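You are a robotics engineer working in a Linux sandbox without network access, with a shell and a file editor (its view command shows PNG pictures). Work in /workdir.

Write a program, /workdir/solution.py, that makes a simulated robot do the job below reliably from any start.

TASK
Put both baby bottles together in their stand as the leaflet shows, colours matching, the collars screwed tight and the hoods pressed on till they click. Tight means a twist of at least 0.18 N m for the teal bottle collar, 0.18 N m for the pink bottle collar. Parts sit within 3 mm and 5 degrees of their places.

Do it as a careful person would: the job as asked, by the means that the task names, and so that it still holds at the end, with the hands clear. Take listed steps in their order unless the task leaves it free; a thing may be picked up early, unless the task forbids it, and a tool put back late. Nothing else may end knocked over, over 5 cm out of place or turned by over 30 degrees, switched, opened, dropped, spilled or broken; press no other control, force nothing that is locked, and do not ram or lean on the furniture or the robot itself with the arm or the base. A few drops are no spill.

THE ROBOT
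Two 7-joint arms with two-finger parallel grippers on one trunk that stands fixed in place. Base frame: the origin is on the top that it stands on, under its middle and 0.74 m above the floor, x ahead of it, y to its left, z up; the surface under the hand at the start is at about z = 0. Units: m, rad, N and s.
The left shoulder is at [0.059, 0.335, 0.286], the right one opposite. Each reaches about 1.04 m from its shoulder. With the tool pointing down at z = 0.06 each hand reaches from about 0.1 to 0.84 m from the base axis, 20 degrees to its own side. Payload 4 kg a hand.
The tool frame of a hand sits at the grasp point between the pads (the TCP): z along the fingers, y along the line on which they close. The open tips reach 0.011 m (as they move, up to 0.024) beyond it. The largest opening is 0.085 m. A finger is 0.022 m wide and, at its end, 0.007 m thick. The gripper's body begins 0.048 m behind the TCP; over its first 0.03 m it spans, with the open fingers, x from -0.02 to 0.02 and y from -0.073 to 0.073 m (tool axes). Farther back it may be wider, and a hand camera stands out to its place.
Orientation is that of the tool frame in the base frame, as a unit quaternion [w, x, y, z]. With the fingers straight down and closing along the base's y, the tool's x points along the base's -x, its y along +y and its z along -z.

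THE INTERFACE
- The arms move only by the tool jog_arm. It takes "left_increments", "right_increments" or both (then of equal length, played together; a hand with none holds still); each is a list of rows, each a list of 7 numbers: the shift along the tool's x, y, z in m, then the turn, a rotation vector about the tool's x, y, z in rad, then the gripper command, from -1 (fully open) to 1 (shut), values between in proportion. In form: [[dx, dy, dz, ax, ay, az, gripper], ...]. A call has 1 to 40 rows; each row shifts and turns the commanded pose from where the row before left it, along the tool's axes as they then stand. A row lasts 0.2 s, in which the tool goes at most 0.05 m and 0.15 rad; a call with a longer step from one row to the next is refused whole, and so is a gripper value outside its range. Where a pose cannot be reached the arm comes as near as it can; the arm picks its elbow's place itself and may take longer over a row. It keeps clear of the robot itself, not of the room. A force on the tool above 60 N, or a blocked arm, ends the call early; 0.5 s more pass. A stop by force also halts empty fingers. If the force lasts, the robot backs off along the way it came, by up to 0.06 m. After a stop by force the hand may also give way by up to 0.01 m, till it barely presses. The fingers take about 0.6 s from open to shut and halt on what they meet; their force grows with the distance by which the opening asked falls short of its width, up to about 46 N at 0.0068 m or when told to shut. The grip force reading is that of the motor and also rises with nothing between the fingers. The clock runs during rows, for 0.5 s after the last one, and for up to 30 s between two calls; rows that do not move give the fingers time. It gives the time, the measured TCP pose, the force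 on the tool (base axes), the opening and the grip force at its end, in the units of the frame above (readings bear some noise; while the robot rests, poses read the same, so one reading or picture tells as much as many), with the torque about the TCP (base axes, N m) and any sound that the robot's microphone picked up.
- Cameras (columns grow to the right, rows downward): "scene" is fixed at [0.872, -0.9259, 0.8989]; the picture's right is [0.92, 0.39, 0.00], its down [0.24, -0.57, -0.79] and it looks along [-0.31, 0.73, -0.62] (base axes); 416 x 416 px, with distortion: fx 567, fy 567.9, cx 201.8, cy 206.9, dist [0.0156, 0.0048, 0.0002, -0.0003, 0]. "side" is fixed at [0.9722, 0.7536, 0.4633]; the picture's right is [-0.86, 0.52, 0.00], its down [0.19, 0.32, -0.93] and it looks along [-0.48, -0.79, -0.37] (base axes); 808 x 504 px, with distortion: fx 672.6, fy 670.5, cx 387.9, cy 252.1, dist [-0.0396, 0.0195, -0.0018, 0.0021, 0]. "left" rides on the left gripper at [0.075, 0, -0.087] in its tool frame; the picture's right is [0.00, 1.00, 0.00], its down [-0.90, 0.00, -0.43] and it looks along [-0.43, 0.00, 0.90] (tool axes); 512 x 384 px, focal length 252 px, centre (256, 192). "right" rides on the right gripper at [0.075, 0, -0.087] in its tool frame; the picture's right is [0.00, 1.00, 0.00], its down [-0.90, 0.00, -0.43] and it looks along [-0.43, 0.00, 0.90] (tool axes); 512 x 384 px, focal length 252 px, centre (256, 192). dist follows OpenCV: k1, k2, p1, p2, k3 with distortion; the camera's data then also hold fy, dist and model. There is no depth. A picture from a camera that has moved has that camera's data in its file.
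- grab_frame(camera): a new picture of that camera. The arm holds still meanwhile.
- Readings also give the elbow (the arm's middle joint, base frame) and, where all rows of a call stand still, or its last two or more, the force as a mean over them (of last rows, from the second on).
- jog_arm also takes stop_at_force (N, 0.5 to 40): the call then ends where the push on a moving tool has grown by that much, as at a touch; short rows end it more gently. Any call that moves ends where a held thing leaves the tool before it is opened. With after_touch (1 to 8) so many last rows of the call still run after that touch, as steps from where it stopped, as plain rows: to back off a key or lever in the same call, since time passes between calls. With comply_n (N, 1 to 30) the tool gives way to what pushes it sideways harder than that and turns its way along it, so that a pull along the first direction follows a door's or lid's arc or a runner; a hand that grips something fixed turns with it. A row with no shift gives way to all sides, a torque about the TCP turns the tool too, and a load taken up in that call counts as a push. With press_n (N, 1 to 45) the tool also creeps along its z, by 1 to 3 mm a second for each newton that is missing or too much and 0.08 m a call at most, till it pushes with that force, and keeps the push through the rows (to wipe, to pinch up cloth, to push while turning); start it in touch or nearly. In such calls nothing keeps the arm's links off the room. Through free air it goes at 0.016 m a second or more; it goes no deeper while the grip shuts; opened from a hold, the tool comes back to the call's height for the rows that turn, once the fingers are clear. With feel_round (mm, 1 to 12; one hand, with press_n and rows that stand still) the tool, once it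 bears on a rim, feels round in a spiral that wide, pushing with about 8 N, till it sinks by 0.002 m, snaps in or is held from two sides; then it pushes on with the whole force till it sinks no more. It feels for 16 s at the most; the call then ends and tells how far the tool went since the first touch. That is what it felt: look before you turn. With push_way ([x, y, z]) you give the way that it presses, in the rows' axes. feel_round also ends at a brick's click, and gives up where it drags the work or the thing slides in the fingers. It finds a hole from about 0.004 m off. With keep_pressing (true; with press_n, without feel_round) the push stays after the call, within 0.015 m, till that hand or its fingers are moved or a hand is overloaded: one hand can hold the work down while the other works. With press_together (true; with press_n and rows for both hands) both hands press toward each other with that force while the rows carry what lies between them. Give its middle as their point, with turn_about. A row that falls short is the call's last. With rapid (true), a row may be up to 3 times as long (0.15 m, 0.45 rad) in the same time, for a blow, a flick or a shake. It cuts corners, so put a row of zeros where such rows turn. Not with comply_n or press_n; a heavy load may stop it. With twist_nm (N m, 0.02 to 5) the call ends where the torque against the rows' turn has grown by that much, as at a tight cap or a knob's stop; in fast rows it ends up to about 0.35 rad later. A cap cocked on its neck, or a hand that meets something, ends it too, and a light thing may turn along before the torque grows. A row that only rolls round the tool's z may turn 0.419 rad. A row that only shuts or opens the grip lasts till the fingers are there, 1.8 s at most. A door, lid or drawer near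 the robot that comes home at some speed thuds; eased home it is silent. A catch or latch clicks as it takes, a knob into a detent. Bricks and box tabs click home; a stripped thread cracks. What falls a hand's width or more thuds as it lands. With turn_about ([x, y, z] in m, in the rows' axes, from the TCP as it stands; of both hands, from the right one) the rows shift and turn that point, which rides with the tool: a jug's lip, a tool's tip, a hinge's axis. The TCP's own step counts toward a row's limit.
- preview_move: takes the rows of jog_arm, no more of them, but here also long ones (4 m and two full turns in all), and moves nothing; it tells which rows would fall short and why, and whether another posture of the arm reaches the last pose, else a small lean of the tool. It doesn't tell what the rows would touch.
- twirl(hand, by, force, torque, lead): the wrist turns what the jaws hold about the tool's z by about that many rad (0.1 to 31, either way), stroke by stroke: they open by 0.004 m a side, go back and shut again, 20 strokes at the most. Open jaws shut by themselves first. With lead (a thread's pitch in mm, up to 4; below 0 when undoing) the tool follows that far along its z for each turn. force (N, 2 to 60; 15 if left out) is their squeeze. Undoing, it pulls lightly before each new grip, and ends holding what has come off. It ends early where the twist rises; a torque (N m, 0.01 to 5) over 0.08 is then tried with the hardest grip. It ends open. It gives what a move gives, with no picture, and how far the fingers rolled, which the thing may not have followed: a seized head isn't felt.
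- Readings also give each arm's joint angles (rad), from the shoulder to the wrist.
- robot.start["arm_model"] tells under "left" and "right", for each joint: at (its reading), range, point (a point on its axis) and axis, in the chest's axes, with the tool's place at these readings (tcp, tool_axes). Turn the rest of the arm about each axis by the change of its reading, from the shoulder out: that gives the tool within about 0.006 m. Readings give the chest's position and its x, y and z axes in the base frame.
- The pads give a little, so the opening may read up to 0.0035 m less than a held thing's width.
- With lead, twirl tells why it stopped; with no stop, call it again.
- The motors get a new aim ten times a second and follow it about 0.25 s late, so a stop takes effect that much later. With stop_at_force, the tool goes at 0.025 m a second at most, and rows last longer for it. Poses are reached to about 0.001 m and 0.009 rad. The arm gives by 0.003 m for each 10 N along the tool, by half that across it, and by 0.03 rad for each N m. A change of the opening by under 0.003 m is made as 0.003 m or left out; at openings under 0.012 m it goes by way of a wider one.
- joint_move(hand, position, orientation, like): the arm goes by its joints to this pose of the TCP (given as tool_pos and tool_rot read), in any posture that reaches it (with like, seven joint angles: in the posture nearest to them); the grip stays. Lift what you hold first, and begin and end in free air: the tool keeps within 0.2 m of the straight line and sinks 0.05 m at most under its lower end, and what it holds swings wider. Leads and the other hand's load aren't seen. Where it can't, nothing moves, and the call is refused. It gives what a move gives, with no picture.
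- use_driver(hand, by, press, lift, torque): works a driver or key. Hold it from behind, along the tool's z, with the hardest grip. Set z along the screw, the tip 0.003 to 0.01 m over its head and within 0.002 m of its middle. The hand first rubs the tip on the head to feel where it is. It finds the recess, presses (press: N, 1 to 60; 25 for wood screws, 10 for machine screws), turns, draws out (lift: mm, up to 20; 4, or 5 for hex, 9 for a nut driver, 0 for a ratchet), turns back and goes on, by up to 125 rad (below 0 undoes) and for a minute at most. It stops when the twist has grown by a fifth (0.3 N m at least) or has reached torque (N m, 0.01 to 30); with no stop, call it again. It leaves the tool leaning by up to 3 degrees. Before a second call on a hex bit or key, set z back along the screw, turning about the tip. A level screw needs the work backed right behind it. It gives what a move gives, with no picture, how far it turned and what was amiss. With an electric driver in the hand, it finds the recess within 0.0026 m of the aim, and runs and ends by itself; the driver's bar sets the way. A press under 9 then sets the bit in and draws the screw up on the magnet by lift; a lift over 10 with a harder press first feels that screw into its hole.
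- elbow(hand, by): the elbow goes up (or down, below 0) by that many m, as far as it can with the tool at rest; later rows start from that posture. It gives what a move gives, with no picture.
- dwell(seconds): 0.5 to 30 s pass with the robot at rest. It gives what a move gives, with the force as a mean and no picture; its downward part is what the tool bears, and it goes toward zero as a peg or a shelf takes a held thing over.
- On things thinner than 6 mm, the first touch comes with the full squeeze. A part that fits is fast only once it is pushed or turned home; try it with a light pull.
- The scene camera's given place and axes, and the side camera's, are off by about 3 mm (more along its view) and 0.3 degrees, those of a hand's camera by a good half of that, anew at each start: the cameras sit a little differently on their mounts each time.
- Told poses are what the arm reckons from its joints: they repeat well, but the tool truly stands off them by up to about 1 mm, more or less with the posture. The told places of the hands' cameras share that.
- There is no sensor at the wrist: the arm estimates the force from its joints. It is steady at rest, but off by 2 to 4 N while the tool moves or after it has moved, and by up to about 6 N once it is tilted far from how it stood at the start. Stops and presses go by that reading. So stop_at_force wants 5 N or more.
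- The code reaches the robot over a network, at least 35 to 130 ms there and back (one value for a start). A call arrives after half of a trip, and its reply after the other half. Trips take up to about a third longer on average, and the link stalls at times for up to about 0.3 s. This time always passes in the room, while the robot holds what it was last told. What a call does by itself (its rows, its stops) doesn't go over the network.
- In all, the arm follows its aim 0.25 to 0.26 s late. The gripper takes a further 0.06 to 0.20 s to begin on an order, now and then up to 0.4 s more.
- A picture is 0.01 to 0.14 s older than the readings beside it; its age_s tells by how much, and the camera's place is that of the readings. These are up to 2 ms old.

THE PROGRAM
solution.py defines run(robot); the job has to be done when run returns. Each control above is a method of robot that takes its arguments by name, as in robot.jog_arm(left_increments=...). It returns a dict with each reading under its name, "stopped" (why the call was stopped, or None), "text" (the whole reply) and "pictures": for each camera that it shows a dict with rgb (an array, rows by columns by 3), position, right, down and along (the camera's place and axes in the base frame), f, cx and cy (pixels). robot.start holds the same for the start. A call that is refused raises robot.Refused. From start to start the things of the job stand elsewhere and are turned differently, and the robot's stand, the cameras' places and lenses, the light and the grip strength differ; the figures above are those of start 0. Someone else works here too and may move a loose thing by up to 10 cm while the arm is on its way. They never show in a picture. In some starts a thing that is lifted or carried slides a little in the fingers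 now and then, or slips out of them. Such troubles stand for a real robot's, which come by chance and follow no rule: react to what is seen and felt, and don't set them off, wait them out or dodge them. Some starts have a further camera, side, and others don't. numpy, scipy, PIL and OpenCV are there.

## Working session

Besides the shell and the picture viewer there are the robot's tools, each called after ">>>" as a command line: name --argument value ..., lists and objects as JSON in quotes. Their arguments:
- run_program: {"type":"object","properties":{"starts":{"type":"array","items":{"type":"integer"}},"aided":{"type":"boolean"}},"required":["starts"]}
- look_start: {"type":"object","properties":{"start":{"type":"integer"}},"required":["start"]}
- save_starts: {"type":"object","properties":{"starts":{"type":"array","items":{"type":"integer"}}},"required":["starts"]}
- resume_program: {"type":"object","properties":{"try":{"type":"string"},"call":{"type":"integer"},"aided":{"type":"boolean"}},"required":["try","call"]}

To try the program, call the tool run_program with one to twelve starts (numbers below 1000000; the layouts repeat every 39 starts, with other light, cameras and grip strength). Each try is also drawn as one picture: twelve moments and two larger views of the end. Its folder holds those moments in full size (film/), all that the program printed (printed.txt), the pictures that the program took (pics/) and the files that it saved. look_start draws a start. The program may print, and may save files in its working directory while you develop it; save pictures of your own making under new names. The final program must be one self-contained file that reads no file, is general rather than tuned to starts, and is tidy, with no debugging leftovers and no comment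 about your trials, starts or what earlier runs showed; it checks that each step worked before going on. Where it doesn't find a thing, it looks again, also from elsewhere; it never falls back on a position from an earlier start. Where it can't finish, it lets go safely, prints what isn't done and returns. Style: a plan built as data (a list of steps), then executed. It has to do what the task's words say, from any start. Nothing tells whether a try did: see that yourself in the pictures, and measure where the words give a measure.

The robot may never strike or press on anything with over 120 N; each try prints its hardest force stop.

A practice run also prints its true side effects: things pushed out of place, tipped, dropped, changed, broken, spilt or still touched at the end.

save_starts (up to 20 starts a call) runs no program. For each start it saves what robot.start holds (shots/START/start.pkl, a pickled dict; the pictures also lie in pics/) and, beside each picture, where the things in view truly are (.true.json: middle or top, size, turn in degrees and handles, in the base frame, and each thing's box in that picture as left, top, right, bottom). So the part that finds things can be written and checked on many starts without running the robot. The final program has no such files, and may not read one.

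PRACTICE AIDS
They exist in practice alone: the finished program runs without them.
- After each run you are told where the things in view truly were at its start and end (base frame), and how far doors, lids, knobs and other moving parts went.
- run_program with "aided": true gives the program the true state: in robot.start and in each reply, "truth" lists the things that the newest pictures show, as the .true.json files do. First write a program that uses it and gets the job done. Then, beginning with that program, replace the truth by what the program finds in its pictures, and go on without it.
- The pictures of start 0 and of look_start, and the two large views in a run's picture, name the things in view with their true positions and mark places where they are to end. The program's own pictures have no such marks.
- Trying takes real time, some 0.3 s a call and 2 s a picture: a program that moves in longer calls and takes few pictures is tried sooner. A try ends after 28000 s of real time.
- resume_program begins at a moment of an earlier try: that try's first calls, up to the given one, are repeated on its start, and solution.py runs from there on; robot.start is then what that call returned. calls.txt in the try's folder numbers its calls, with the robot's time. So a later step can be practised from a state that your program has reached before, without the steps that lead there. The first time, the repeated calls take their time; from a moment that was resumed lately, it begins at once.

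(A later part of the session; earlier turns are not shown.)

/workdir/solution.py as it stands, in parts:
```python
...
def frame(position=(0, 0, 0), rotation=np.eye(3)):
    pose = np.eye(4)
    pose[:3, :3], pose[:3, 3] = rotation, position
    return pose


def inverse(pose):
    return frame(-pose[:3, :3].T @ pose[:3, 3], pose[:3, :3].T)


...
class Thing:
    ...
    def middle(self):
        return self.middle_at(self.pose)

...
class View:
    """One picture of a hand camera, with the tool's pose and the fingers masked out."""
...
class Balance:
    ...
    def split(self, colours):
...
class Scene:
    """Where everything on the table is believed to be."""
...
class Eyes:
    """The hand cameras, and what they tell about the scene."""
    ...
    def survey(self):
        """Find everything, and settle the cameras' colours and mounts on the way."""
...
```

```bash
cd /workdir && cat src/d_sight.py src/e_search.py
```

```text
# ---------------------------------------------------------------- pictures

def pinhole(local, focal, centre):
    return centre + focal * local[..., :2] / np.maximum(local[..., 2:], 1e-3)


class View:
    """One picture of a hand camera, with the tool's pose and the fingers masked out."""

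    def __init__(self, picture, side, tool, width):
        self.side, self.rgb = side, picture["rgb"]
        axes = np.column_stack([picture[name] for name in ("right", "down", "along")])
        self.told = frame(picture["position"], Rotation.from_matrix(axes).as_matrix())
        self.remount(np.zeros(6))
        self.focal = picture["f"]
        self.centre = np.array([picture["cx"], picture["cy"]]) - 0.5
        self.open, self.maps = np.ones(self.rgb.shape[:2], np.float32), {}
        self.hide(finger_slabs(width), tool)

    def hide(self, solids, pose):
        covered = np.zeros(self.open.shape, np.uint8)
        for corners in solids:
            fill_hull(covered, self.project(carry(pose, corners)))
        self.open *= 1 - cv2.dilate(covered, np.ones((7, 7), np.uint8))

    def remount(self, mount):
        self.mount, self.camera = mount, self.told @ frame(mount[:3], turn(mount[3:]))
        return self

    def project(self, points):
        return pinhole(carry(inverse(self.camera), points), self.focal, self.centre)

    def develop(self, balance):
        """Split the picture into tint, coolness and brightness."""
        smooth = cv2.GaussianBlur(np.float32(self.rgb), (0, 0), 0.8)
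        self.maps = dict(zip(("tint", "cool", "light"), balance.split(smooth)))
        self.maps["gloom"] = -5 * np.minimum(self.maps["light"], 1.0)
        return self

    def tint_against_wood(self):
        """The tint, less that of the wood round about when it is lit alike."""
        tint, cool, light = (self.maps[name] for name in ("tint", "cool", "light"))
        wood = (self.open > 0) & (cool < -0.045) & (np.abs(tint) < 0.06) & (light > 0.25)
        light = np.clip(light, 0.3, 2)
        terms = np.stack([np.ones_like(light), light, 1 / light, cool], axis=-1)
        rows, values, factors = terms[wood][::7], tint[wood][::7], np.zeros(4)
        for _ in range(4):
            weighted = rows.T / (1 + ((values - rows @ factors) / 0.008) ** 2) ** 2
            factors = np.linalg.solve(weighted @ rows + 1e-3 * np.eye(4), weighted @ values)
        excess = np.float32(tint - terms @ factors)
        plain = np.float32(wood & (np.abs(excess) < 0.012))
        return excess - cv2.blur(excess * plain, (61, 61)) / (cv2.blur(plain, (61, 61)) + 0.05)

    def remoteness(self, name):
        """How far each pixel is from a colour; about 1 where it stops passing for it."""
        if name not in self.maps:
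            colour, maps = COLOURS[name], self.maps
            tint = self.tint_against_wood() if colour.woodlike else maps["tint"]
            gaps = [(tint - np.clip(tint, *colour.tint)) / colour.leeway[0],
                    (maps["cool"] - np.clip(maps["cool"], *colour.cool)) / colour.leeway[1],
                    np.maximum(1 - maps["light"] / colour.least_light, 0) / 0.25]
            self.maps[name] = np.minimum(np.sqrt(sum(gap ** 2 for gap in gaps)), 5)
        return self.maps[name]


def likeness(remoteness):
    return 1 / (1 + remoteness ** 4)


def fill_hull(image, pixels):
    cv2.fillConvexPoly(image, cv2.convexHull(np.int32(np.clip(pixels, -4e3, 4e3).round())), 1)


def sample(image, pixels):
    flat = np.float32(pixels).reshape(-1, 2)
    grid = np.resize(flat, (len(flat) // 1024 + 1, 1024, 2))
    values = cv2.remap(image, grid, None, cv2.INTER_LINEAR)
    return values.ravel()[:len(flat)].reshape(pixels.shape[:-1])


class Balance:
    """One camera's white balance: paper is to be grey, and the table to have no tint."""

    def __init__(self, views):
        table = np.mgrid[0.35:0.64:0.005, -0.35:0.35:0.005, 0:1].reshape(3, -1).T
        seen = []
        for view in views:
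            pixels = view.project(table)
            columns, rows = pixels[sample(view.open, pixels) > 0.99].astype(int).T
            seen.append(np.log(view.rgb[rows, columns] + 1.0))
        seen = np.vstack(seen)
        level = seen.mean(axis=1, keepdims=True)
        self.wood = np.exp(np.median(seen - level, axis=0) + np.median(level))
        self.gains = np.array([1.39, 1.11, 0.7]) / self.wood
        colours = np.vstack([cv2.blur(view.rgb, (5, 5))[view.open > 0][::7] for view in views])
        tint, cool, light = self.split(colours)
        pale = (np.abs(tint + 0.025) < 0.02) & (np.abs(cool - 0.01) < 0.1) & (light > 0.6)
        if pale.sum() > 200:
            pale &= cool > np.percentile(cool[pale], 85) - 0.04
            self.gains = 1 / np.median(colours[pale], axis=0)

    def split(self, colours):
        def hue(values):
            red, green, blue = np.moveaxis(np.float32(values * self.gains), -1, 0)
            total = red + green + blue + 0.01
            return (red - green + 0.465 * (blue - green)) / total, (blue - green) / total, total

        (tint, cool, total), (wood_tint, _, wood_total) = hue(colours), hue(self.wood)
        return tint - np.float32(wood_tint), cool, total / np.float32(wood_total)


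# ---------------------------------------------------------------- fitting outlines

@dataclass
class Trace:
    """Points of a thing that should lie on an edge in one picture."""
    points: np.ndarray
    pixels: np.ndarray
    normals: np.ndarray
    colour: str
    hollow: bool = False

    def only(self, keep):
        return Trace(self.points[keep], self.pixels[keep], self.normals[keep],
                     self.colour, self.hollow)


def quarter_turned(tangents):
    return tangents[:, ::-1] * [1, -1] / (np.linalg.norm(tangents, axis=1)[:, None] + 1e-9)


def within(hull, pixels):
    normals = quarter_turned(np.roll(hull, -1, axis=0) - hull)
    return (pixels @ normals.T - (hull * normals).sum(axis=1)).max(axis=1) < 0.5


def silhouette(thing, pose, view):
    """The rim of each solid as a camera sees it, less what the other solids cover."""
    hulls, rims = [], []
    for solid in thing.solids:
        points = carry(pose, solid)
        pixels = view.project(points)
        order = cv2.convexHull(np.float32(pixels), returnPoints=False).ravel()
        hulls.append(pixels[order])
        loop = np.r_[order, order[0]]
        sides = np.diff(pixels[loop], axis=0)
        run = np.r_[0, np.cumsum(np.linalg.norm(sides, axis=1))]
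        stops = np.arange(0, run[-1], max(3.0, run[-1] / 80))
        side = np.searchsorted(run, stops, "right") - 1
        part = ((stops - run[side]) / (run[side + 1] - run[side]))[:, None]
        rims.append(Trace(points[loop[side]] * (1 - part) + points[loop[side + 1]] * part,
                          pixels[loop[side]] + sides[side] * part,
                          quarter_turned(sides[side]), thing.colour))
    for rim, own in zip(rims, hulls):
        covered = [within(hull, rim.pixels + rim.normals) for hull in hulls if hull is not own]
        yield rim.only(~np.any(covered, axis=0)) if covered else rim


def traces(thing, pose, view):
    yield from silhouette(thing, pose, view)
    for border in thing.borders:
        points, facing = carry(pose, border.points), border.facing @ pose[:3, :3].T
        rays = view.camera[:3, 3] - points
        pixels = view.project(points)
        along = np.cross(border.outward @ pose[:3, :3].T, facing)
        normals = quarter_turned(view.project(points + along * MM) - pixels)
        faces = (rays * facing).sum(axis=1) > 0.2 * np.linalg.norm(rays, axis=1)
        yield Trace(points, pixels, normals, border.colour, border.hollow).only(faces)


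def find_edges(trace, view, span):
    """How far along its normal each point's edge lies, in pixels, and how clear it is."""
    steps = np.arange(-span - 2, span + 3)
    pixels = trace.pixels[:, None] + trace.normals[:, None] * steps[:, None]
    remote = sample(view.remoteness(trace.colour), pixels)
    signal = sample(view.maps["gloom"], pixels) if trace.hollow else remote
    rise = signal[:, 3:-1] - signal[:, 1:-3] + 0.5 * (signal[:, 4:] - signal[:, :-4])
    clarity = np.tanh(np.maximum(rise, 0) / 1.5) * sample(view.open, pixels)[:, 2:-2]
    clarity *= likeness(np.minimum(remote[:, :-4], remote[:, 1:-3]))
    peaks = (rise[:, 1:-1] >= rise[:, :-2]) & (rise[:, 1:-1] > rise[:, 2:])
    merit = clarity[:, 1:-1] * peaks * np.exp(-0.5 * (steps[3:-3] / span) ** 2)
    rows, best = np.arange(len(merit)), merit.argmax(axis=1) + 1
    before, at, after = (rise[rows, best + shift] for shift in (-1, 0, 1))
    fraction = np.clip(0.5 * (after - before) / np.maximum(2 * at - before - after, 1e-6), -1, 1)
    return best - span + fraction, clarity[rows, best] * peaks[rows, best - 1]


def cover_of(view, others, thing, pose):
    """The pixels where something else stands in front of a thing."""
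    cover = np.zeros(view.open.shape, np.uint8)
    eye = view.camera[:3, 3]
    distance = np.linalg.norm(thing.middle_at(pose) - eye)
    for other in others:
        if other is not thing and np.linalg.norm(other.middle - eye) < distance:
            for solid in other.solids:
                fill_hull(cover, view.project(carry(other.pose, solid)))
    return view.open * (1 - cv2.dilate(cover, np.ones((5, 5), np.uint8)))


def measure(thing, pose, view, visible, span):
    """The visible points of a thing, their normals, and the offset and clarity of their edges."""
    found = [(np.empty((0, 3)), np.empty((0, 2)), np.empty(0), np.empty(0))]
    for trace in traces(thing, pose, view):
        seen = sample(visible, trace.pixels) > 0.99
        trace = trace.only(seen & thing.shown(pose, trace.points))
        if len(trace.points):
            found.append((trace.points, trace.normals, *find_edges(trace, view, span)))
    return [np.concatenate(column) for column in zip(*found)]


def slopes(view, points, normals, pivot):
    """Pixels along each normal for a shift of the points, and for a turn about the pivot."""
    local = carry(inverse(view.camera), points)
    depth = np.maximum(local[:, 2:], 1e-3)
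    pull = np.c_[normals, -(normals * local[:, :2]).sum(axis=1) / depth[:, 0]]
    pull = (view.focal * pull / depth) @ view.camera[:3, :3].T
    return np.c_[pull, np.cross(points - pivot, pull)]


def evidence(thing, pose, view, visible, span, pivot):
    """The normal equations of one view for a thing's motion, and how many points met an edge.

    The view itself may be a little out of place, and may show edges a little swollen.
    """
    points, normals, offsets, clarity = measure(thing, pose, view, visible, span)
    rows = slopes(view, points, normals, pivot)
    rows = np.c_[rows, rows[:, :3] * 0.6 * MM, np.full(len(rows), 0.6)]
    weights = clarity / (1 + (3 * offsets / span) ** 2)
    full, pull = rows.T @ (rows * weights[:, None]), rows.T @ (weights * offsets)
    excuse = full[:6, 6:] @ np.linalg.inv(full[6:, 6:] + np.eye(4))
    return (full[:6, :6] - excuse @ full[6:, :6], pull[:6] - excuse @ pull[6:],
            np.array([clarity @ (np.abs(offsets) < 2), len(offsets)]))


def in_view(view, thing, pose):
    points = np.vstack(thing.solids + [border.points for border in thing.borders])[::5]
    return sample(view.open, view.project(carry(pose, points))).mean() > 0.15


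@dataclass
class Fit:
    """A pose, the share of the outline that met an edge, and how many points that was."""
    pose: np.ndarray
    support: float
    points: float


def fit(thing, start, views, spread, others=(), spans=(10, 8, 6, 4, 3, 3), axes=np.eye(3),
        riders=()):
    """Draw a thing's outline onto the edges, within a spread along and about the given axes.

    Riders are parts that sit on it; they move along, and their outlines count too.
    """
    members = [(thing, start)] + [(rider, rider.pose) for rider in riders]
    sightings = [(member, pose, view, cover_of(view, others, member, pose))
                 for member, pose in members for view in views if in_view(view, member, pose)]
    basis = np.kron(np.eye(2), axes)
    stiffness = basis @ np.diag(1 / np.square(spread)) @ basis.T
    centre, motion, met, count = thing.middle_at(start), np.eye(4), 0, 0
    for span in spans if sightings else ():
        pivot = carry(motion, centre)
        terms = [evidence(member, motion @ pose, view, visible, span, pivot)
                 for member, pose, view, visible in sightings]
        matrix, vector, (met, count) = (sum(column) for column in zip(*terms))
        moved = np.r_[pivot - centre, turn_vector(motion[:3, :3])]
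        step = np.linalg.solve(matrix + stiffness, vector - stiffness @ moved)
        motion = frame(pivot + step[:3], turn(step[3:])) @ frame(-pivot) @ motion
    return Fit(motion @ start, met / max(count, 1), met)


def mount_error(views, things, spreads, span):
    """How one camera sits off its told place, from things seen with the hand turned about."""
    matrix = np.diag(1 / np.square([0.001, 0.001, 0.003, 0.002, 0.002, 0.003]))
    vector = -matrix @ views[0].mount
    for thing, spread in zip(things, spreads):
        joint, pull = np.diag(np.r_[1 / np.square(spread), np.zeros(6)]), np.zeros(12)
        for view in views:
            if in_view(view, thing, thing.pose):
                visible = cover_of(view, things, thing, thing.pose)
                block, push, _ = evidence(thing, thing.pose, view, visible, span, thing.middle)
                axes = view.camera[:3, :3]
                lever = np.cross(axes.T, thing.middle - view.camera[:3, 3]).T
                link = np.c_[np.eye(6), -np.block([[axes, lever], [0 * axes, axes]])]
                joint, pull = joint + link.T @ block @ link, pull + link.T @ push
        excuse = joint[6:, :6] @ np.linalg.inv(joint[:6, :6])
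        matrix = matrix + joint[6:, 6:] - excuse @ joint[:6, 6:]
        vector = vector + pull[6:] - excuse @ pull[:6]
    return views[0].mount + np.linalg.solve(matrix, vector)
# ---------------------------------------------------------------- searching

CELL, LAYER = 0.005, 0.006
FREE = (0.01, 0.01, 0.004, 0.3, 0.3, 0.3)
AFLOAT = (0.01, 0.01, 0.01, 0.1, 0.1, 0.1)
RESTING = (0.01, 0.01, 0.0007, 0.1, 0.1, 0.1)
LEVEL = (0.01, 0.01, 0.0003, 0.002, 0.002, 0.2)
STEADY_TILTS = {"bottle": (0, 55, 90, 180), "vent": (0, 77), "nipple": (0, 112),
                "collar": (0, 90, 180), "hood": (0, 92, 180)}
PROPPED_TILTS = (35, 70, 110, 145)
ALL_WAYS = [UP, -UP] + [unit(spoke + rise * UP) for rise in (1, 0, -1) for spoke in SPOKES[::4]]


class Volume:
    """The space over the table, each cell with the colours that the views show there."""

    def __init__(self, views, low=(0.0, -0.7), high=(1.0, 0.7), top=0.11):
        self.views, self.low, self.shares, self.forgetful = views, np.array(low), {}, False
        cells = np.mgrid[0:top:LAYER, low[0]:high[0]:CELL, low[1]:high[1]:CELL]
        self.cells = np.float32(np.stack([cells[1], cells[2], cells[0]], axis=-1))
        self.pixels = [np.float32(view.project(self.cells)) for view in views]
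        self.seen = sum(sample(view.open, pixels) for view, pixels in zip(views, self.pixels))

    def share(self, colour):
        if colour not in self.shares:
            votes = sum(sample(likeness(view.remoteness(colour)) * view.open, pixels)
                        for view, pixels in zip(self.views, self.pixels))
            self.shares[colour] = votes / (self.seen + 0.5)
        return self.shares[colour]

    def forget(self, cells):
        self.seen = np.where(cells, 1e3, self.seen)
        self.shares, self.forgetful = {}, True

    def mean_share(self, colour, points, layers):
        """For every cell of the lowest layers, the mean share of a colour at points set there."""
        share = self.share(colour)
        total = np.zeros((layers, *share.shape[1:]), np.float32)
        steps = np.round(points / [CELL, CELL, LAYER]).astype(int)
        steps = steps[steps[:, 2] < len(share)]
        _, rows, columns = total.shape
        for x, y, z in steps:
            block = share[max(z, 0):][:layers, max(x, 0):rows + x, max(y, 0):columns + y]
            total[:len(block), max(-x, 0):rows - x, max(-y, 0):columns - y] += block
        return total / max(len(steps), 1)


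def probes(thing, pose):
    """By colour, points that should show it and points round about that should not."""
    groups = {}
    if thing.solids:
        levels = np.vstack([np.linspace(solid[0], solid[-1], 2 + int(np.ptp(solid[:, 1]) / 0.02))
                            for solid in thing.profile]) / MM
        groups[thing.colour] = [[circle(0.7 * r, z)[::6] for r, z in levels],
                                [circle(r + 14, z)[::6] for r, z in levels]]
    for border in thing.borders:
        if border.hollow and (pose[:3, :3] @ border.facing[0])[2] < 0.5:
            continue
        inside, outside = groups.setdefault(border.colour, [[], []])
        inside.append((border.points - 0.003 * border.outward)[::2])
        outside.append((border.points + 0.014 * border.outward)[::2])
    for colour, sides in groups.items():
        sides = [carry(pose, np.vstack(points)) for points in sides]
        yield colour, *(points[thing.shown(pose, points)] for points in sides)


def resting_poses(thing, propped):
    """The ways in which a thing may rest, by itself or also propped, over the origin."""
    if not thing.solids:
        return [frame(rotation=turn(UP * yaw)) for yaw in np.radians(np.arange(0, 360, 4))]
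    leans = [(tilt, spoke) for tilt in np.radians(STEADY_TILTS[thing.kind])
             for spoke in SPOKES[::2 if np.sin(tilt) > 0.1 else len(SPOKES)]]
    if propped:
        leans += [(tilt, spoke) for spoke in SPOKES[::4] for tilt in np.radians(PROPPED_TILTS)]
    axes = [np.sin(tilt) * spoke + np.cos(tilt) * UP for tilt, spoke in leans]
    poses = [standing(-axis * thing.height / 2, axis) for axis in axes]
    return [shifted(pose, UP * ((VENT_IN_HOLDER if thing.is_holstered(pose) else 0.005)
                                - thing.lowest_at(pose))) for pose in poses]


def guesses(thing, volume, count, others, perches):
    """The likeliest poses of a thing by colour alone, no two of them alike."""
    found, free = [], perches.copy()
    cells = volume.cells[:len(free)]
    for other in others if thing.solids else ():
        sideways = np.linalg.norm(cells[..., :2] - other.middle[:2], axis=-1)
        if other.kind == thing.kind and other is not thing:
            free &= sideways > 1.2 * thing.radius
        elif other.radius > 0.025 and other is not thing:
            free &= ((sideways > other.radius + 0.4 * thing.radius)
                     | (cells[..., 2] > other.middle[2] + other.height / 2 - 0.02))
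    for pose in resting_poses(thing, len(free) > 1):
        scores = np.float32(free)
        for colour, inside, outside in probes(thing, pose):
            here, around = (volume.mean_share(colour, points, len(free))
                            for points in (inside, outside))
            optional = colour != thing.colour and bool(thing.solids)
            scores *= np.maximum(here - 0.7 * around, 0) + 0.08 * optional
        for _ in range(3):
            z, x, y = np.unravel_index(scores.argmax(), scores.shape)
            found.append((scores[z, x, y], shifted(pose, volume.cells[z, x, y])))
            scores[:, max(x - 8, 0):x + 9, max(y - 8, 0):y + 9] = 0
    kept, axis = [], 2 if thing.solids else 0
    for score, pose in sorted(found, key=lambda entry: -entry[0]):
        near = [other for _, other in kept
                if np.linalg.norm(thing.middle_at(pose) - thing.middle_at(other)) < 0.04]
        alike = any(angle_between(pose[:3, axis], other[:3, axis]) < 0.55 for other in near)
        if score > 0 and len(kept) < count and len(near) < 4 and not alike:
            kept.append((score, pose))
    return kept


def grounded(thing, pose):
    """The nearest pose in which a part truly rests, and how freely it may leave that pose."""
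    if not thing.solids:
        return frame(pose[:3, 3] * [1, 1, 0], turn(turn_vector(pose[:3, :3]) * UP)), LEVEL
    floors = np.array([VENT_IN_HOLDER] if thing.is_holstered(pose) else [0, BOARD_TOP])
    if thing.lowest_at(pose) > floors.max() + 0.01:
        return pose, FREE
    spread, axis = RESTING, pose[:3, 2]
    if thing.is_holstered(pose) or abs(axis[2]) > np.cos(np.radians(4)):
        axis = UP * np.sign(axis[2])
        pose, spread = standing(thing.middle_at(pose) - axis * thing.height / 2, axis), LEVEL
    return shifted(pose, UP * min(floors - thing.lowest_at(pose), key=abs)), spread


def rest(thing, start, views, others=()):
    """Fit a thing that lies or stands about, on the table unless it is clearly propped up."""
    loose = fit(thing, start, views, FREE if thing.solids else LEVEL, others)
    pose, spread = grounded(thing, loose.pose)
    lying = fit(thing, pose, views, spread, others, spans=(4, 3, 3))
    sunken = thing.solids and thing.lowest_at(loose.pose) < -0.004
    return loose if loose.support > lying.support + 0.15 and not sunken else lying


def credit(part, found):
    """A fit's support, less a doubt for a pose that the part can't keep by itself."""
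    tilt = np.degrees(angle_between(found.pose[:3, 2], UP))
    lean = min(abs(tilt - steady) for steady in STEADY_TILTS[part.kind])
    floor = VENT_IN_HOLDER if part.is_holstered(found.pose) else BOARD_TOP
    aloft = part.lowest_at(found.pose) > floor + 0.005
    return found.support - 0.1 * aloft - np.interp(lean, (0, 28, 40), (0, 0.04, 0.12))


def refit(thing, start, views, others):
    """Fit a thing where it rests; a small part that fits badly is tried every way up."""
    best = rest(thing, start, views, others)
    if thing.solids and thing.kind != "bottle" and credit(thing, best) < 0.78:
        bulk, height = thing.bulk_at(best.pose), BULK_HEIGHTS[thing.kind]
        rivals = [rest(thing, standing(bulk - axis * height, axis), views, others)
                  for axis in ALL_WAYS]
        rival = max(rivals, key=lambda found: credit(thing, found) * (found.points > 25))
        if credit(thing, rival) > credit(thing, best) + 0.04:
            return rival
    return best


def search(thing, volume, others, perches):
    """The best fit of a thing with its underside in one of some cells, or None."""
    best, best_merit = None, 0
    for score, pose in guesses(thing, volume, 12, others, perches):
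        if 0.8 * score ** 0.5 < best_merit:
            break
        found = rest(thing, pose, volume.views, others)
        merit = (credit(thing, found) if thing.solids else found.support) * score ** 0.5
        mistaken = any(thing.is_mistaken_for(other, found.pose) for other in others)
        if found.support > 0.35 and found.points > 25 and merit > best_merit and not mistaken:
            best, best_merit = found, merit
    return best
```

```bash
cd /workdir && cat dev/surv.py; echo ------; cat dev/fake.py | head -120; echo -----; cat runs/030_start2064/pics/016_left.json; echo; for d in runs/030_*; do echo $d $(stat -c '%y' $d/printed.txt | cut -c12-19) $(stat -c '%y' $d/pics | cut -c12-19) $(sed -n '15p;16p' $d/calls.txt | tr '\n' ' '); done; free -m; nproc; ulimit -a | head -20
```

```text
"""replay of the survey on stored views"""
from dev.lab import *
for s in map(int,sys.argv[1:]):
    V,T=survey(s); e=Eyes.__new__(Eyes); sc=e.scene=Scene(); e.mounts={k:np.zeros(6) for k in('left','right')}; e.balances={}
    it=iter([V,[]]); e.sweep=lambda st:next(it)
    try: e.survey()
    except Setback as x: print(s,x); continue
    bad=[]; sup=[]
    for t in [sc.stand,*sc.parts.values()]:
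        if t.pose is None: bad.append(t.name+' none'); continue
        er,x=match(T,t,t.pose); dt=np.degrees(angle_between(t.pose[:3,2],UP))-x['tilt']
        sup.append((round(float(rest(t,t.pose,V,sc.located()).support),2),t.name))
        if np.abs(er).max()>4 or abs(dt)>10: bad.append(f'{t.name} {er.round(0)} {dt:.0f}')
    print(s,min(sup),*bad,flush=True)
------
"""kinematic fake robot: planner check over all layouts"""
from dev.lab import *
import _all as A, tools, pickle, os, traceback
FOUND=pk('/workdir/data/found.pkl')
class Fake:
    Refused=RuntimeError
    def __init__(s,n):
        s.start=tools.start(n); s.r={k:v for k,v in s.start.items() if k not in('pictures','arm_model')}; s.t=0; s.w=None
        chest=frame(s.start['chest position'],np.array(s.start['chest axes']).T)
        s.ch={k:Chain(s.start['arm_model'][k],chest) for k in('left','right')}
        s.q={k:np.array(s.start[k+'_joint angles']) for k in s.ch}; s.sync(); s.start={**s.start,**s.r}
    def sync(s):
        for k in s.ch:
            T=s.ch[k].forward(s.q[k])[0]; x,y,z,w=Rotation.from_matrix(T[:3,:3]).as_quat()
            s.r[k+'_tool_pos']=T[:3,3]; s.r[k+'_tool_rot']=[w,x,y,z]; s.r[k+'_joint angles']=s.q[k]
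        s.r['stopped']=None; s.r['text']='snap'; s.r['time_s']=s.t
        return dict(s.r)
    def jog_arm(s,**k):
        for side in s.ch:
            rows=k.get(side+'_increments')
            if not rows: continue
            T=s.ch[side].forward(s.q[side])[0]
            for r in rows:
                assert np.linalg.norm(r[:3])<=.0501 and (np.linalg.norm(r[3:6])<=.1501 or (np.linalg.norm(r[3:5])<1e-3 and abs(r[5])<.419)),r
                T=T@frame(r[:3],turn(r[3:6])); q=s.q[side]
                for _ in range(20):
                    tool,points,axes=s.ch[side].forward(q)
                    e=np.r_[T[:3,3]-tool[:3,3],turn_vector(T[:3,:3]@tool[:3,:3].T)]
                    if np.abs(e).max()<1e-4: break
                    J=np.vstack([np.cross(axes,tool[:3,3]-points).T,axes.T])
                    q=np.clip(q+J.T@np.linalg.solve(J@J.T+1e-4*np.eye(6),e),*s.ch[side].limits.T)
                s.q[side]=q
            w=(1-rows[-1][6])/2*.085; gf=0
            for p in s.w.scene.parts.values():
                if p.pose is not None and p.gap(carry(T,np.array([[0,0,z] for z in(0,.01,.02)]))).min()<0 and w<s.girth and s.gripping==side:
                    w,gf=s.girth,10
            if s.r[side+'_grasp_force']>5 and w<s.r[side+'_grip_width']: w,gf=s.r[side+'_grip_width'],10
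            s.r[side+'_grip_width']=w; s.r[side+'_grasp_force']=gf
        s.t+=.2*len(rows or k['left_increments'])+.5
        return s.sync()
    def joint_move(s,hand,position,orientation,like):
        ch=s.ch[hand]; T=ch.forward(s.q[hand])[0]; q=np.array(like)
        for _ in range(60):
            tool,points,axes=ch.forward(q); J=np.vstack([np.cross(axes,tool[:3,3]-points).T,axes.T])
            e=np.r_[T[:3,3]-tool[:3,3],turn_vector(T[:3,:3]@tool[:3,:3].T)]; P=np.linalg.pinv(J)
            q=q+.5*P@e+(np.eye(7)-P@J)@(like-q)*.2
        s.q[hand]=wrapped(q); return s.sync()
    def elbow(s,hand,by):
        ch=s.ch[hand]; q=s.q[hand]; T=ch.forward(q)[0]
        for _ in range(60):
            tool,points,axes=ch.forward(q); J=np.vstack([np.cross(axes,tool[:3,3]-points).T,axes.T])
            e=np.r_[T[:3,3]-tool[:3,3],turn_vector(T[:3,:3]@tool[:3,:3].T)]
            g=np.r_[np.cross(axes[:3],points[3]-points[:3])[:,2],np.zeros(4)]; P=np.linalg.pinv(J)
            q=q+P@e+(np.eye(7)-P@J)@g*.5
        s.q[hand]=q; return s.sync()
def clutter(n,scene):
    f=f'/workdir/data/clutter_{n}.pkl'
    if os.path.exists(f): scene.clutter=pk(f); return
    V,_=survey(n); scene.map_clutter(V); pickle.dump(scene.clutter,open(f,'wb'))
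def setup(n,verbose=False):
    r=Fake(n); w=Worker(r); r.w=w; sc=w.scene; e=w.eyes
    e.look=lambda arm:None
    class NoView:
        camera=np.eye(4)
        def hide(s,*a): pass
    e.photograph=lambda arm:NoView()
    def ml(arm,views): w.notes.append('NOWATCH '+arm.load.name) if len(views)<2 else None
    e.measure_load=ml; w.notes=[]
    r.gripping=None; r.girth=0
    for a in w.rig.arms:
        def grip(part,girth,force=2,a=a):
            r.gripping,r.girth=a.side,girth; x=Arm.grip(a,part,girth); r.gripping=None; return x
        a.grip=grip
    e.confirm=lambda t,v:None
    e.sight_stack=lambda h,v:np.zeros(3)
    def seated(part,views): part.state='seated'; return True
    e.is_seated=seated
    e.sweep(SURVEYS[0])
    for t in [sc.leaflet,sc.stand,*sc.parts.values()]:
        if t.name in FOUND[n]['poses']: sc.put(t,FOUND[n]['poses'][t.name])
    sc.sort_twins(); clutter(n,sc)
    return r,w
def trial(n,verbose=False):
    t0=time.time(); r,w=setup(n); notes=w.notes; stuck=set()
    g=w.planner.grasp
    def grasp(p,a,*x,**k):
        m=g(p,a,*x,**k)
        if not m: return m
        y,l=yaw_and_lean(m.pose); sl=np.degrees(angle_between(-m.pose[:3,2],p.pose[:3,2]))
        if len(a)==1 and (sl>20 or verbose): notes.append(f'{p.name[0]}{p.kind}:{m.arm.side[0]} sl{sl:.0f} ln{np.degrees(np.linalg.norm(l)):.0f} op{(m.opening-m.hold.girth)*1e3:.0f}')
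        return m
    w.planner.grasp=grasp
    th=w.planner.threshold
    def thr(arm,pose,top):
        p=th(arm,pose,top); hz=w.scene.hazard(arm.load.middle_at(p[-1]@arm.seat)); m=sight_margin(p[-1],w.planner.balls(arm),top)
        if hz>.5 or m<.18: notes.append(f'{arm.load.kind} hz{hz:.1f} m{m:.2f}')
        return p
    w.planner.threshold=thr
    h=w.hand_over
    def ho(a):
        p=a.load; b=h(a); notes.append(f'HANDOVER sl{np.degrees(np.arccos(-b.seat[2,2])):.0f} hz{w.scene.hazard(p.middle):.1f} ln{np.degrees(np.arccos(-a.pose[2,2])):.0f}/{np.degrees(np.arccos(-b.pose[2,2])):.0f}'); return b
    w.hand_over=ho
    for step in PLAN:
        part=w.scene.parts[step.kind,step.hue]
        if step.hue in stuck or (part.has_reached(step.outcome)): continue
        if part.pose is None: part.pose,part.state=w.scene.place_of(part),'seated'; continue
        try:
            if step.action=='screw_tight':
                arm,foot=w.stack_top(part); w.hover_over(arm,foot+UP*.037,.06); part.state='fastened'
            else: getattr(w,step.action)(part)
        except Setback as x:
            notes.append(f'**{step}: {x}'); stuck.add(step.hue)
            for a in w.rig.arms: a.load=None
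            w.recover()
    print(n,'t%.0f cpu%.0f'%(r.t,time.time()-t0),'; '.join(notes),flush=True)
if __name__=='__main__':
    for n in (map(int,sys.argv[1:]) if sys.argv[1:] else range(39)):
        try: trial(n)
        except Exception: print(n,traceback.format_exc()[-700:])
-----
{"position": [0.4353, 0.2382, 0.4182], "right": [-0.041, -0.9991, -0.0023], "down": [-0.9017, 0.0361, 0.431], "along": [-0.4305, 0.0197, -0.9023], "f": 252.5, "cx": 256.0, "cy": 192.0, "age_s": 0.037}
runs/030_start2028 03:47:11 03:46:39 15 12.8 s grab_frame 16 14.8 s jog_arm
runs/030_start2046 03:44:39 03:44:17 15 27.0 s grab_frame 16 27.1 s grab_frame
runs/030_start2054 03:44:26 03:43:55 15 11.7 s grab_frame 16 22.5 s jog_arm
runs/030_start2055 03:47:27 03:46:55 15 13.1 s grab_frame 16 15.1 s jog_arm
runs/030_start2058 03:44:24 03:43:55 15 12.4 s grab_frame 16 24.7 s jog_arm
runs/030_start2059 03:44:09 03:43:42 15 11.4 s grab_frame 16 22.1 s jog_arm
runs/030_start2061 03:47:12 03:46:36 15 12.0 s grab_frame 16 13.9 s jog_arm
runs/030_start2062 03:44:02 03:43:29 15 11.7 s grab_frame 16 22.7 s jog_arm
runs/030_start2063 03:43:04 03:42:30 15 12.4 s grab_frame 16 22.5 s jog_arm
runs/030_start2064 03:24:47 03:27:26 15 11.7 s grab_frame
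runs/030_start2065 03:50:33 03:50:07 15 14.1 s grab_frame 16 16.3 s jog_arm
runs/030_start2066 03:45:33 03:45:02 15 12.2 s grab_frame 16 14.2 s jog_arm
               total        used        free      shared  buff/cache   available
Mem:            3984         303        3756          13          98        3681
Swap:              0           0           0
2
real-time non-blocking time  (microseconds, -R) unlimited
core file size              (blocks, -c) 0
data seg size               (kbytes, -d) unlimited
scheduling priority                 (-e) 0
file size                   (blocks, -f) unlimited
pending signals                     (-i) 15873
max locked memory           (kbytes, -l) 8192
max memory size             (kbytes, -m) unlimited
open files                          (-n) 20000
pipe size                (512 bytes, -p) 8
POSIX message queues         (bytes, -q) 819200
real-time priority                  (-r) 0
stack size                  (kbytes, -s) 8192
cpu time                   (seconds, -t) unlimited
max user processes                  (-u) 15873
virtual memory              (kbytes, -v) unlimited
file locks                          (-x) unlimited
```

```bash
cd /workdir && cat src/f_arm.py src/g_scene.py
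```

```text
# ---------------------------------------------------------------- the arms

LEAST_ELBOW_BEND = 0.25
GIVE = 0.0004
EASY_POSTURE = np.array([0.0, 0.45, 0.0, 1.3, 0.0, 1.4, 0.0])


class Setback(Exception):
    """Something went wrong that a fresh look and another try may mend."""


class Chain:
    """The kinematics of one arm, to foresee where its joints and links will go."""

    def __init__(self, model, chest):
        self.zero = np.array(model["at"])
        self.limits = np.array(model["range"])
        self.limits[3, 0] = LEAST_ELBOW_BEND
        self.points = carry(chest, model["point"])
        self.axes = np.array([unit(axis) for axis in model["axis"]]) @ chest[:3, :3].T
        self.tool = chest @ frame(model["tcp"], np.array(model["tool_axes"]).T)

    def forward(self, joints):
        """The tool's pose, and a point on and the direction of each joint's axis."""
        moved, points, axes = np.eye(4), np.empty((7, 3)), np.empty((7, 3))
        for i, change in enumerate(joints - self.zero):
            points[i], axes[i] = carry(moved, self.points[i]), moved[:3, :3] @ self.axes[i]
            rotation = turn(self.axes[i] * change)
            moved = moved @ frame(self.points[i] - rotation @ self.points[i], rotation)
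        return moved @ self.tool, points, axes

    def follow(self, joints, poses):
        """The joint angles along a path, or None where the arm can't keep to it."""
        least_slack, trail = np.minimum(0.15, self.slack(joints) - 0.03), [joints]
        for pose in poses:
            for _ in range(6):
                tool, points, axes = self.forward(joints)
                spin = cv2.Rodrigues(pose[:3, :3] @ tool[:3, :3].T)[0].ravel()
                error = np.r_[pose[:3, 3] - tool[:3, 3], spin]
                if np.abs(error).max() < 0.002:
                    break
                jacobian = np.vstack([np.cross(axes, tool[:3, 3] - points).T, axes.T])
                step = np.linalg.solve(jacobian @ jacobian.T + 1e-4 * np.eye(6), error)
                joints = joints + jacobian.T @ step
            else:
                return None
            if (self.slack(joints) < least_slack).any() or np.abs(joints - trail[-1]).max() > 0.6:
                return None
            trail.append(joints)
        return trail[1:]

    def slack(self, joints):
        """How far each joint is from the nearer end of its range."""
        return np.minimum(joints - self.limits[:, 0], self.limits[:, 1] - joints)

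    def link_balls(self, joints):
        """Balls that cover the arm from its shoulder to its wrist."""
        shoulder, elbow, wrist = self.forward(joints)[1][[1, 3, 5]]
        points = np.vstack([np.linspace(shoulder, elbow, 8), np.linspace(elbow, wrist, 7)])
        return np.c_[points, np.full(len(points), 0.06)]


def glide(start, goal, laps=0, stride=0.045):
    """Poses one row apart from start to goal; laps adds full turns about the vertical."""
    (yaw, lean), (last_yaw, last_lean) = yaw_and_lean(start), yaw_and_lean(goal)
    spin = wrapped(last_yaw - yaw) + 2 * np.pi * laps
    shift, sway = goal[:3, 3] - start[:3, 3], np.linalg.norm(last_lean - lean)
    rotation = np.hypot(spin, sway) + 0.5 * min(abs(spin), sway)
    count = max(1, int(np.ceil(max(np.linalg.norm(shift) / stride, rotation / 0.14))))
    return [tool_pose(start[:3, 3] + shift * s, yaw + spin * s, lean + (last_lean - lean) * s)
            for s in np.arange(1, count + 1) / count]


def through(poses):
    """Poses one row apart along a line of waypoints."""
    return [pose for start, goal in zip(poses, poses[1:]) if not np.allclose(start, goal)
            for pose in glide(start, goal)]


def rolled(start, angle, pace):
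    """Poses one row apart that turn a tool about its own z."""
    count = max(1, int(np.ceil(abs(angle) / pace)))
    return [start @ frame(rotation=turn(UP * angle * (i + 1) / count)) for i in range(count)]


class Arm:
    """One arm: its latest readings, and the part that it holds with its pose in the tool."""

    def __init__(self, rig, side):
        self.rig, self.side, self.outward = rig, side, 1 if side == "left" else -1
        start = rig.robot.start
        chest = frame(start["chest position"], np.array(start["chest axes"]).T)
        self.chain = Chain(start["arm_model"][side], chest)
        self.shoulder = self.chain.points[1]
        self.asked, self.girth = FULL_OPENING, 0.0
        self.load = self.seat = self.taken_at = None

    def reading(self, name):
        return np.array(self.rig.reply[f"{self.side}_{name}"])

    @property
    def pose(self):
        w, *vector = self.reading("tool_rot")
        angle = 2 * np.arctan2(np.linalg.norm(vector), w)
        return frame(self.reading("tool_pos"), turn(unit(vector) * angle))

    @property
    def yaw(self):
        return yaw_and_lean(self.pose)[0]

    @property
    def width(self):
        return float(self.reading("grip_width"))

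    @property
    def joints(self):
        return self.reading("joint angles")

    def is_gripping(self, force=1.0):
        return self.width > 0.004 and self.reading("grasp_force") > force

    def rows(self, poses):
        grip = float(np.clip(1 - 2 * self.asked / FULL_OPENING, -1, 1))
        steps = [inverse(before) @ after for before, after in zip([self.pose] + poses, poses)]
        return [[*map(float, step[:3, 3]), *map(float, turn_vector(step[:3, :3])), grip]
                for step in steps]

    def play(self, poses, **options):
        return self.rig.play({self: poses}, **options)

    def move(self, poses):
        self.rig.move({self: poses})

    def open_to(self, width):
        self.asked = float(np.clip(width, 0, FULL_OPENING))
        self.play([self.pose])

    def square_up(self):
        """Undo the drift of the elbow to one side, with the tool in free air."""
        if abs(self.joints[2]) > 0.35 or self.joints[1] < 0:
            x, y, _ = self.pose[:3, 3] - self.shoulder
            like = EASY_POSTURE.copy()
            like[0] = np.arctan2(y, x) * self.chain.axes[0, 2]
            with suppress(self.rig.robot.Refused):
                self.rig.reply = self.rig.robot.joint_move(
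                    hand=self.side, position=self.reading("tool_pos").tolist(),
                    orientation=self.reading("tool_rot").tolist(), like=like.tolist())

    def grip(self, part, girth, force=2.0):
        """Shut the fingers till they hold a part with some force; returns whether they hold it."""
        for squeeze in GRIPS[part.kind].squeezes:
            if not self.is_gripping(force) and max(girth - squeeze, 0) < self.asked:
                self.open_to(girth - squeeze)
        self.girth = girth
        return self.is_gripping()

    def take(self, part, seat):
        self.load, self.seat, self.taken_at, part.state = part, seat, self.pose, "held"

    def unload(self, state):
        """Stop counting on the part in the fingers."""
        part, self.load = self.load, None
        part.state = state
        part.squash(1.0)
        return part

    def follow_load(self):
        """Keep track of a held part; a grip that has gone slack is tightened."""
        if self.load:
            part, self.load = self.load, None
            part.pose = self.pose @ self.seat
            holding = self.is_gripping() or self.grip(part, self.girth)
            self.load = part
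            if not holding:
                raise Setback(f"the {self.unload('lost').name} slipped out of the fingers")

    def press(self, poses, force):
        """Push along the fingers through some poses, yielding to any sideways load."""
        sideways = self.reading("force") * [1, 1, 0] * GIVE / 2
        self.play([shifted(pose, sideways) for pose in poses], press_n=force)

    def ease_off(self):
        """Take back as much as the arm gave under a push."""
        for _ in range(8):
            if self.reading("force")[2] < 5:
                break
            self.play([shifted(self.pose, self.reading("force") * GIVE * [0.5, 0.5, 1])])

    def feel_towards(self, goal, stride=0.004):
        """Go straight on till something is touched; returns how far short of the goal that was."""
        for force in (6, 7):
            stopped = self.play(glide(self.pose, goal, stride=stride), stop_at_force=force)
            short = float(np.linalg.norm(goal[:3, 3] - self.pose[:3, 3]))
            if not stopped or short < 0.015:
                break
        return short

    def feel_round(self):
        """Feel round on a rim for the way down."""
        self.play([self.pose] * 10, press_n=10, feel_round=5, push_way=(-self.pose[2, :3]).tolist())
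        self.ease_off()


class Rig:
    """The robot's two arms behind one stream of replies."""

    def __init__(self, robot):
        self.robot, self.reply = robot, robot.start
        self.arms = [Arm(self, side) for side in ("left", "right")]

    def other(self, arm):
        return self.arms[1 - self.arms.index(arm)]

    def arms_for(self, point):
        return sorted(self.arms, key=lambda arm: np.linalg.norm(point - arm.shoulder))

    def loaded_arms(self):
        return [arm for arm in self.arms if arm.load]

    def play(self, paths, **options):
        """Take arms through their poses together; returns why that stopped, or None."""
        count = max(len(poses) for poses in paths.values())
        paths = {arm: poses + poses[-1:] * (count - len(poses)) for arm, poses in paths.items()}
        for first in range(0, count, 40):
            parts = {arm: poses[first:first + 40] for arm, poses in paths.items()}
            rows = {f"{arm.side}_increments": arm.rows(poses) for arm, poses in parts.items()}
            try:
                self.reply = self.robot.jog_arm(**rows, **options)
            except self.robot.Refused as refusal:
                raise Setback(f"a move was refused: {refusal}") from refusal
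            stopped = self.reply["stopped"]
            for arm in self.arms:
                arm.follow_load()
            if stopped:
                return stopped
            for arm, poses in parts.items():
                miss = inverse(arm.pose) @ poses[-1]
                astray = np.linalg.norm(miss[:3, 3]) > 0.012 and "press_n" not in options
                if astray or np.linalg.norm(turn_vector(miss[:3, :3])) > 0.1:
                    return f"the {arm.side} arm fell short"
        return None

    def move(self, paths):
        """Take arms through free air, and let them settle."""
        stopped = self.play({arm: poses + poses[-1:] for arm, poses in paths.items()})
        if stopped:
            raise Setback(stopped)
# ---------------------------------------------------------------- the scene

FAR = 0.05
CLUTTER_TOP = 0.1
ROBOT_POSTS = [(0.0, 0.0, 0.04, 0.3), (0.06, 0.33, 0.05, 0.25), (0.06, -0.33, 0.05, 0.25)]


class Scene:
    """Where everything on the table is believed to be."""

    def __init__(self):
        self.leaflet, self.stand = make_leaflet(), make_stand()
        self.parts = {(kind, hue): make_part(kind, hue) for kind in PROFILES for hue in HUES}
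        self.holders, self.bumps, self.ghosts = {}, [], []
        self.clutter = None

    def located(self):
        """The parts that stand or lie at a known place."""
        return [part for part in self.parts.values() if part.state not in ("lost", "held")]

    def stack(self, hue):
        return [part for part in self.located() if part.hue == hue and part.has_reached("set")]

    def place_of(self, part):
        """The pose that a part has when it sits in the stand."""
        tight = part.kind == "collar" and part.state == "fastened"
        height = TIGHT_COLLAR if tight else SEATS[part.kind].home
        return standing(carry(self.stand.pose, [HOLE_OFFSET[part.hue], 0, height]))

    def is_on_neck(self, part):
        """Whether this is a collar so nearly in place that lifting it might lift the bottle."""
        off = np.linalg.norm(part.middle - part.middle_at(self.place_of(part)))
        return part.kind == "collar" and off < 0.02 and part.pose[2, 2] > 0.85

    def free_place(self, part, near):
        """A place near a given pose where a part can stand; a vent only stands in a holder."""
        if part in self.holders:
            return standing((*self.holders[part][:2], VENT_IN_HOLDER))
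        steps = np.vstack([np.zeros(3)] + [SPOKES[::3] * far for far in (0.02, 0.04, 0.07)])
        spots = part.middle_at(near) * [1, 1, 0] + UP * 0.02 + steps
        room = np.minimum(self.gap(spots), self.clutter_gap(spots))
        return standing(spots[np.minimum(room, part.radius + 0.015).argmax()] * [1, 1, 0])

    def put(self, thing, pose):
        """Take note of where a loose thing is, and of what goes with it."""
        thing.pose, thing.state = pose, "loose"
        if thing is self.stand:
            for part in self.located():
                if part.has_reached("set"):
                    part.pose = self.place_of(part)
        elif thing.is_holstered(pose) and abs(pose[2, 3] - VENT_IN_HOLDER) < 0.005:
            self.holders[thing] = (*pose[:2, 3], 0.029, HOLDER_TOP)

    def sort_twins(self):
        """Vents and nipples are alike; each goes with the hue whose parts are nearer."""
        for kind in ("vent", "nipple"):
            twins = [self.parts[kind, hue] for hue in HUES]
            lean = [np.mean([np.linalg.norm(part.middle - twin.middle) * HOLE_OFFSET[part.hue]
                             for part in self.located() if part.kind not in ("vent", "nipple")])
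                    if twin.pose is not None else 0 for twin in twins]
            if lean[0] > lean[1]:
                twins[0].pose, twins[1].pose = twins[1].pose, twins[0].pose
                twins[0].state, twins[1].state = twins[1].state, twins[0].state

    def map_clutter(self, views):
        """Take for clutter whatever isn't wood at a hand's height, and isn't a known thing."""
        for view, part in product(views, self.located()):
            view.hide(part.solids, part.pose)
        for view in views:
            view.hide([LEAFLET_FACE], self.leaflet.pose)
        volume, level = Volume(views), round(0.066 / LAYER)
        filled = (volume.share("wood")[level] < 0.15) & (volume.seen[level] > 1.5)
        filled &= self.gap(volume.cells[level]) > 0.02
        filled = cv2.morphologyEx(np.uint8(filled), cv2.MORPH_OPEN, np.ones((3, 3), np.uint8))
        self.clutter = volume.low, CELL * cv2.distanceTransform(1 - filled, cv2.DIST_L2, 5)

    def clutter_gap(self, points):
        if self.clutter is None:
            return points[..., 2] - CLUTTER_TOP
        low, distances = self.clutter
        sideways = sample(distances, ((points[..., :2] - low) / CELL)[..., ::-1])
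        return box_gap(sideways - CELL, points[..., 2] - CLUTTER_TOP)

    def hazard(self, point):
        """From 0 to 1, how near to the stand or the leaflet a part would fall from a point."""
        below = point * [1, 1, 0] + UP * 0.02
        return max(1 - min(self.stand.gap(below), self.leaflet.gap(below)) / 0.07, 0)

    def gap(self, points, without=None):
        """How far points are from all that is known to be on the table, up to FAR."""
        gaps = np.where(points[..., 2] > 0.001, FAR, -FAR)
        for x, y, radius, top in ROBOT_POSTS + self.bumps + list(self.holders.values()):
            sideways = np.hypot(points[..., 0] - x, points[..., 1] - y) - radius
            gaps = np.minimum(gaps, np.maximum(sideways, points[..., 2] - top))
        for thing in [self.leaflet, self.stand] + self.located():
            if thing is not without and thing.pose is not None:
                extent = thing.height / 2 + thing.radius if thing.solids else 0.32
                near = np.square(points - thing.middle).sum(axis=-1) < (extent + FAR) ** 2
                gaps[near] = np.minimum(gaps[near], thing.gap(points[near]))
        return gaps
```

```bash
cd /workdir && cat > dev/replay_survey.py <<'E'
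"""replay the survey of a try from its saved pictures; time and peak memory"""
import sys, json, glob, time, resource, importlib.util, numpy as np, cv2
sp=importlib.util.spec_from_file_location('sol',sys.argv[2] if len(sys.argv)>2 else '/workdir/solution.py'); S=importlib.util.module_from_spec(sp); sys.modules['sol']=S; sp.loader.exec_module(S)
rss=lambda:resource.getrusage(resource.RUSAGE_SELF).ru_maxrss/1024
print('after import %.0f MB'%rss())
V=[]
cam=S.frame([0.075,0,-0.087],np.array([[0,1,0],[-.9,0,-.43],[-.43,0,.9]]).T); cam[:3,:3]=S.Rotation.from_matrix(cam[:3,:3]).as_matrix()
for f in sorted(glob.glob(f'/workdir/runs/{sys.argv[1]}/pics/*.json')):
    if '000_' in f or len(V)==10: continue
    p=json.load(open(f)); p['rgb']=cv2.imread(f[:-4]+'png')[:,:,::-1].copy()
    told=S.frame(p['position'],S.Rotation.from_matrix(np.column_stack([p[k] for k in('right','down','along')])).as_matrix())
    V.append(S.View(p,f.split('_')[-1][:-5],told@S.inverse(cam),.085))
e=S.Eyes.__new__(S.Eyes); sc=e.scene=S.Scene(); e.mounts={k:np.zeros(6) for k in('left','right')}; e.balances={}
it=iter([V,[]]); e.sweep=lambda st:next(it)
t=time.process_time(); e.survey()
print('survey %.1f s, peak %.0f MB'%(time.process_time()-t,rss()))
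for t in [sc.stand,sc.leaflet,*sc.parts.values()]: print(t.name,t.state,None if t.pose is None else t.middle.round(4))
print([sorted(v.maps) for v in V[:1]],[m.dtype for m in V[0].maps.values()])
E
python3 dev/replay_survey.py 030_start2064
```

```text
after import 78 MB
survey 6.5 s, peak 542 MB
stand loose [ 5.378e-01 -3.580e-02 -1.000e-04]
leaflet loose [ 2.091e-01 -2.600e-02 -1.000e-04]
pink bottle loose [0.4156 0.1278 0.0575]
teal bottle loose [ 0.5078 -0.2239  0.058 ]
pink vent loose [0.429  0.2543 0.0625]
teal vent loose [ 0.4352 -0.3197  0.0624]
pink nipple loose [0.5237 0.3142 0.03  ]
teal nipple loose [ 0.4027 -0.2621  0.03  ]
pink collar loose [0.5151 0.2308 0.0194]
teal collar loose [ 0.6028 -0.2239  0.0192]
pink hood loose [0.6389 0.2418 0.034 ]
teal hood loose [ 0.6523 -0.3547  0.0308]
[['blue', 'clear', 'cool', 'gloom', 'honey', 'light', 'pale pink', 'pale teal', 'paper', 'pink', 'pink trim', 'teal', 'teal trim', 'tint', 'wood']] [dtype('float32'), dtype('float32'), dtype('float32'), dtype('float32'), dtype('float32'), dtype('float32'), dtype('float32'), dtype('float32'), dtype('float32'), dtype('float32'), dtype('float32'), dtype('float32'), dtype('float32'), dtype('float32'), dtype('float32')]
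```

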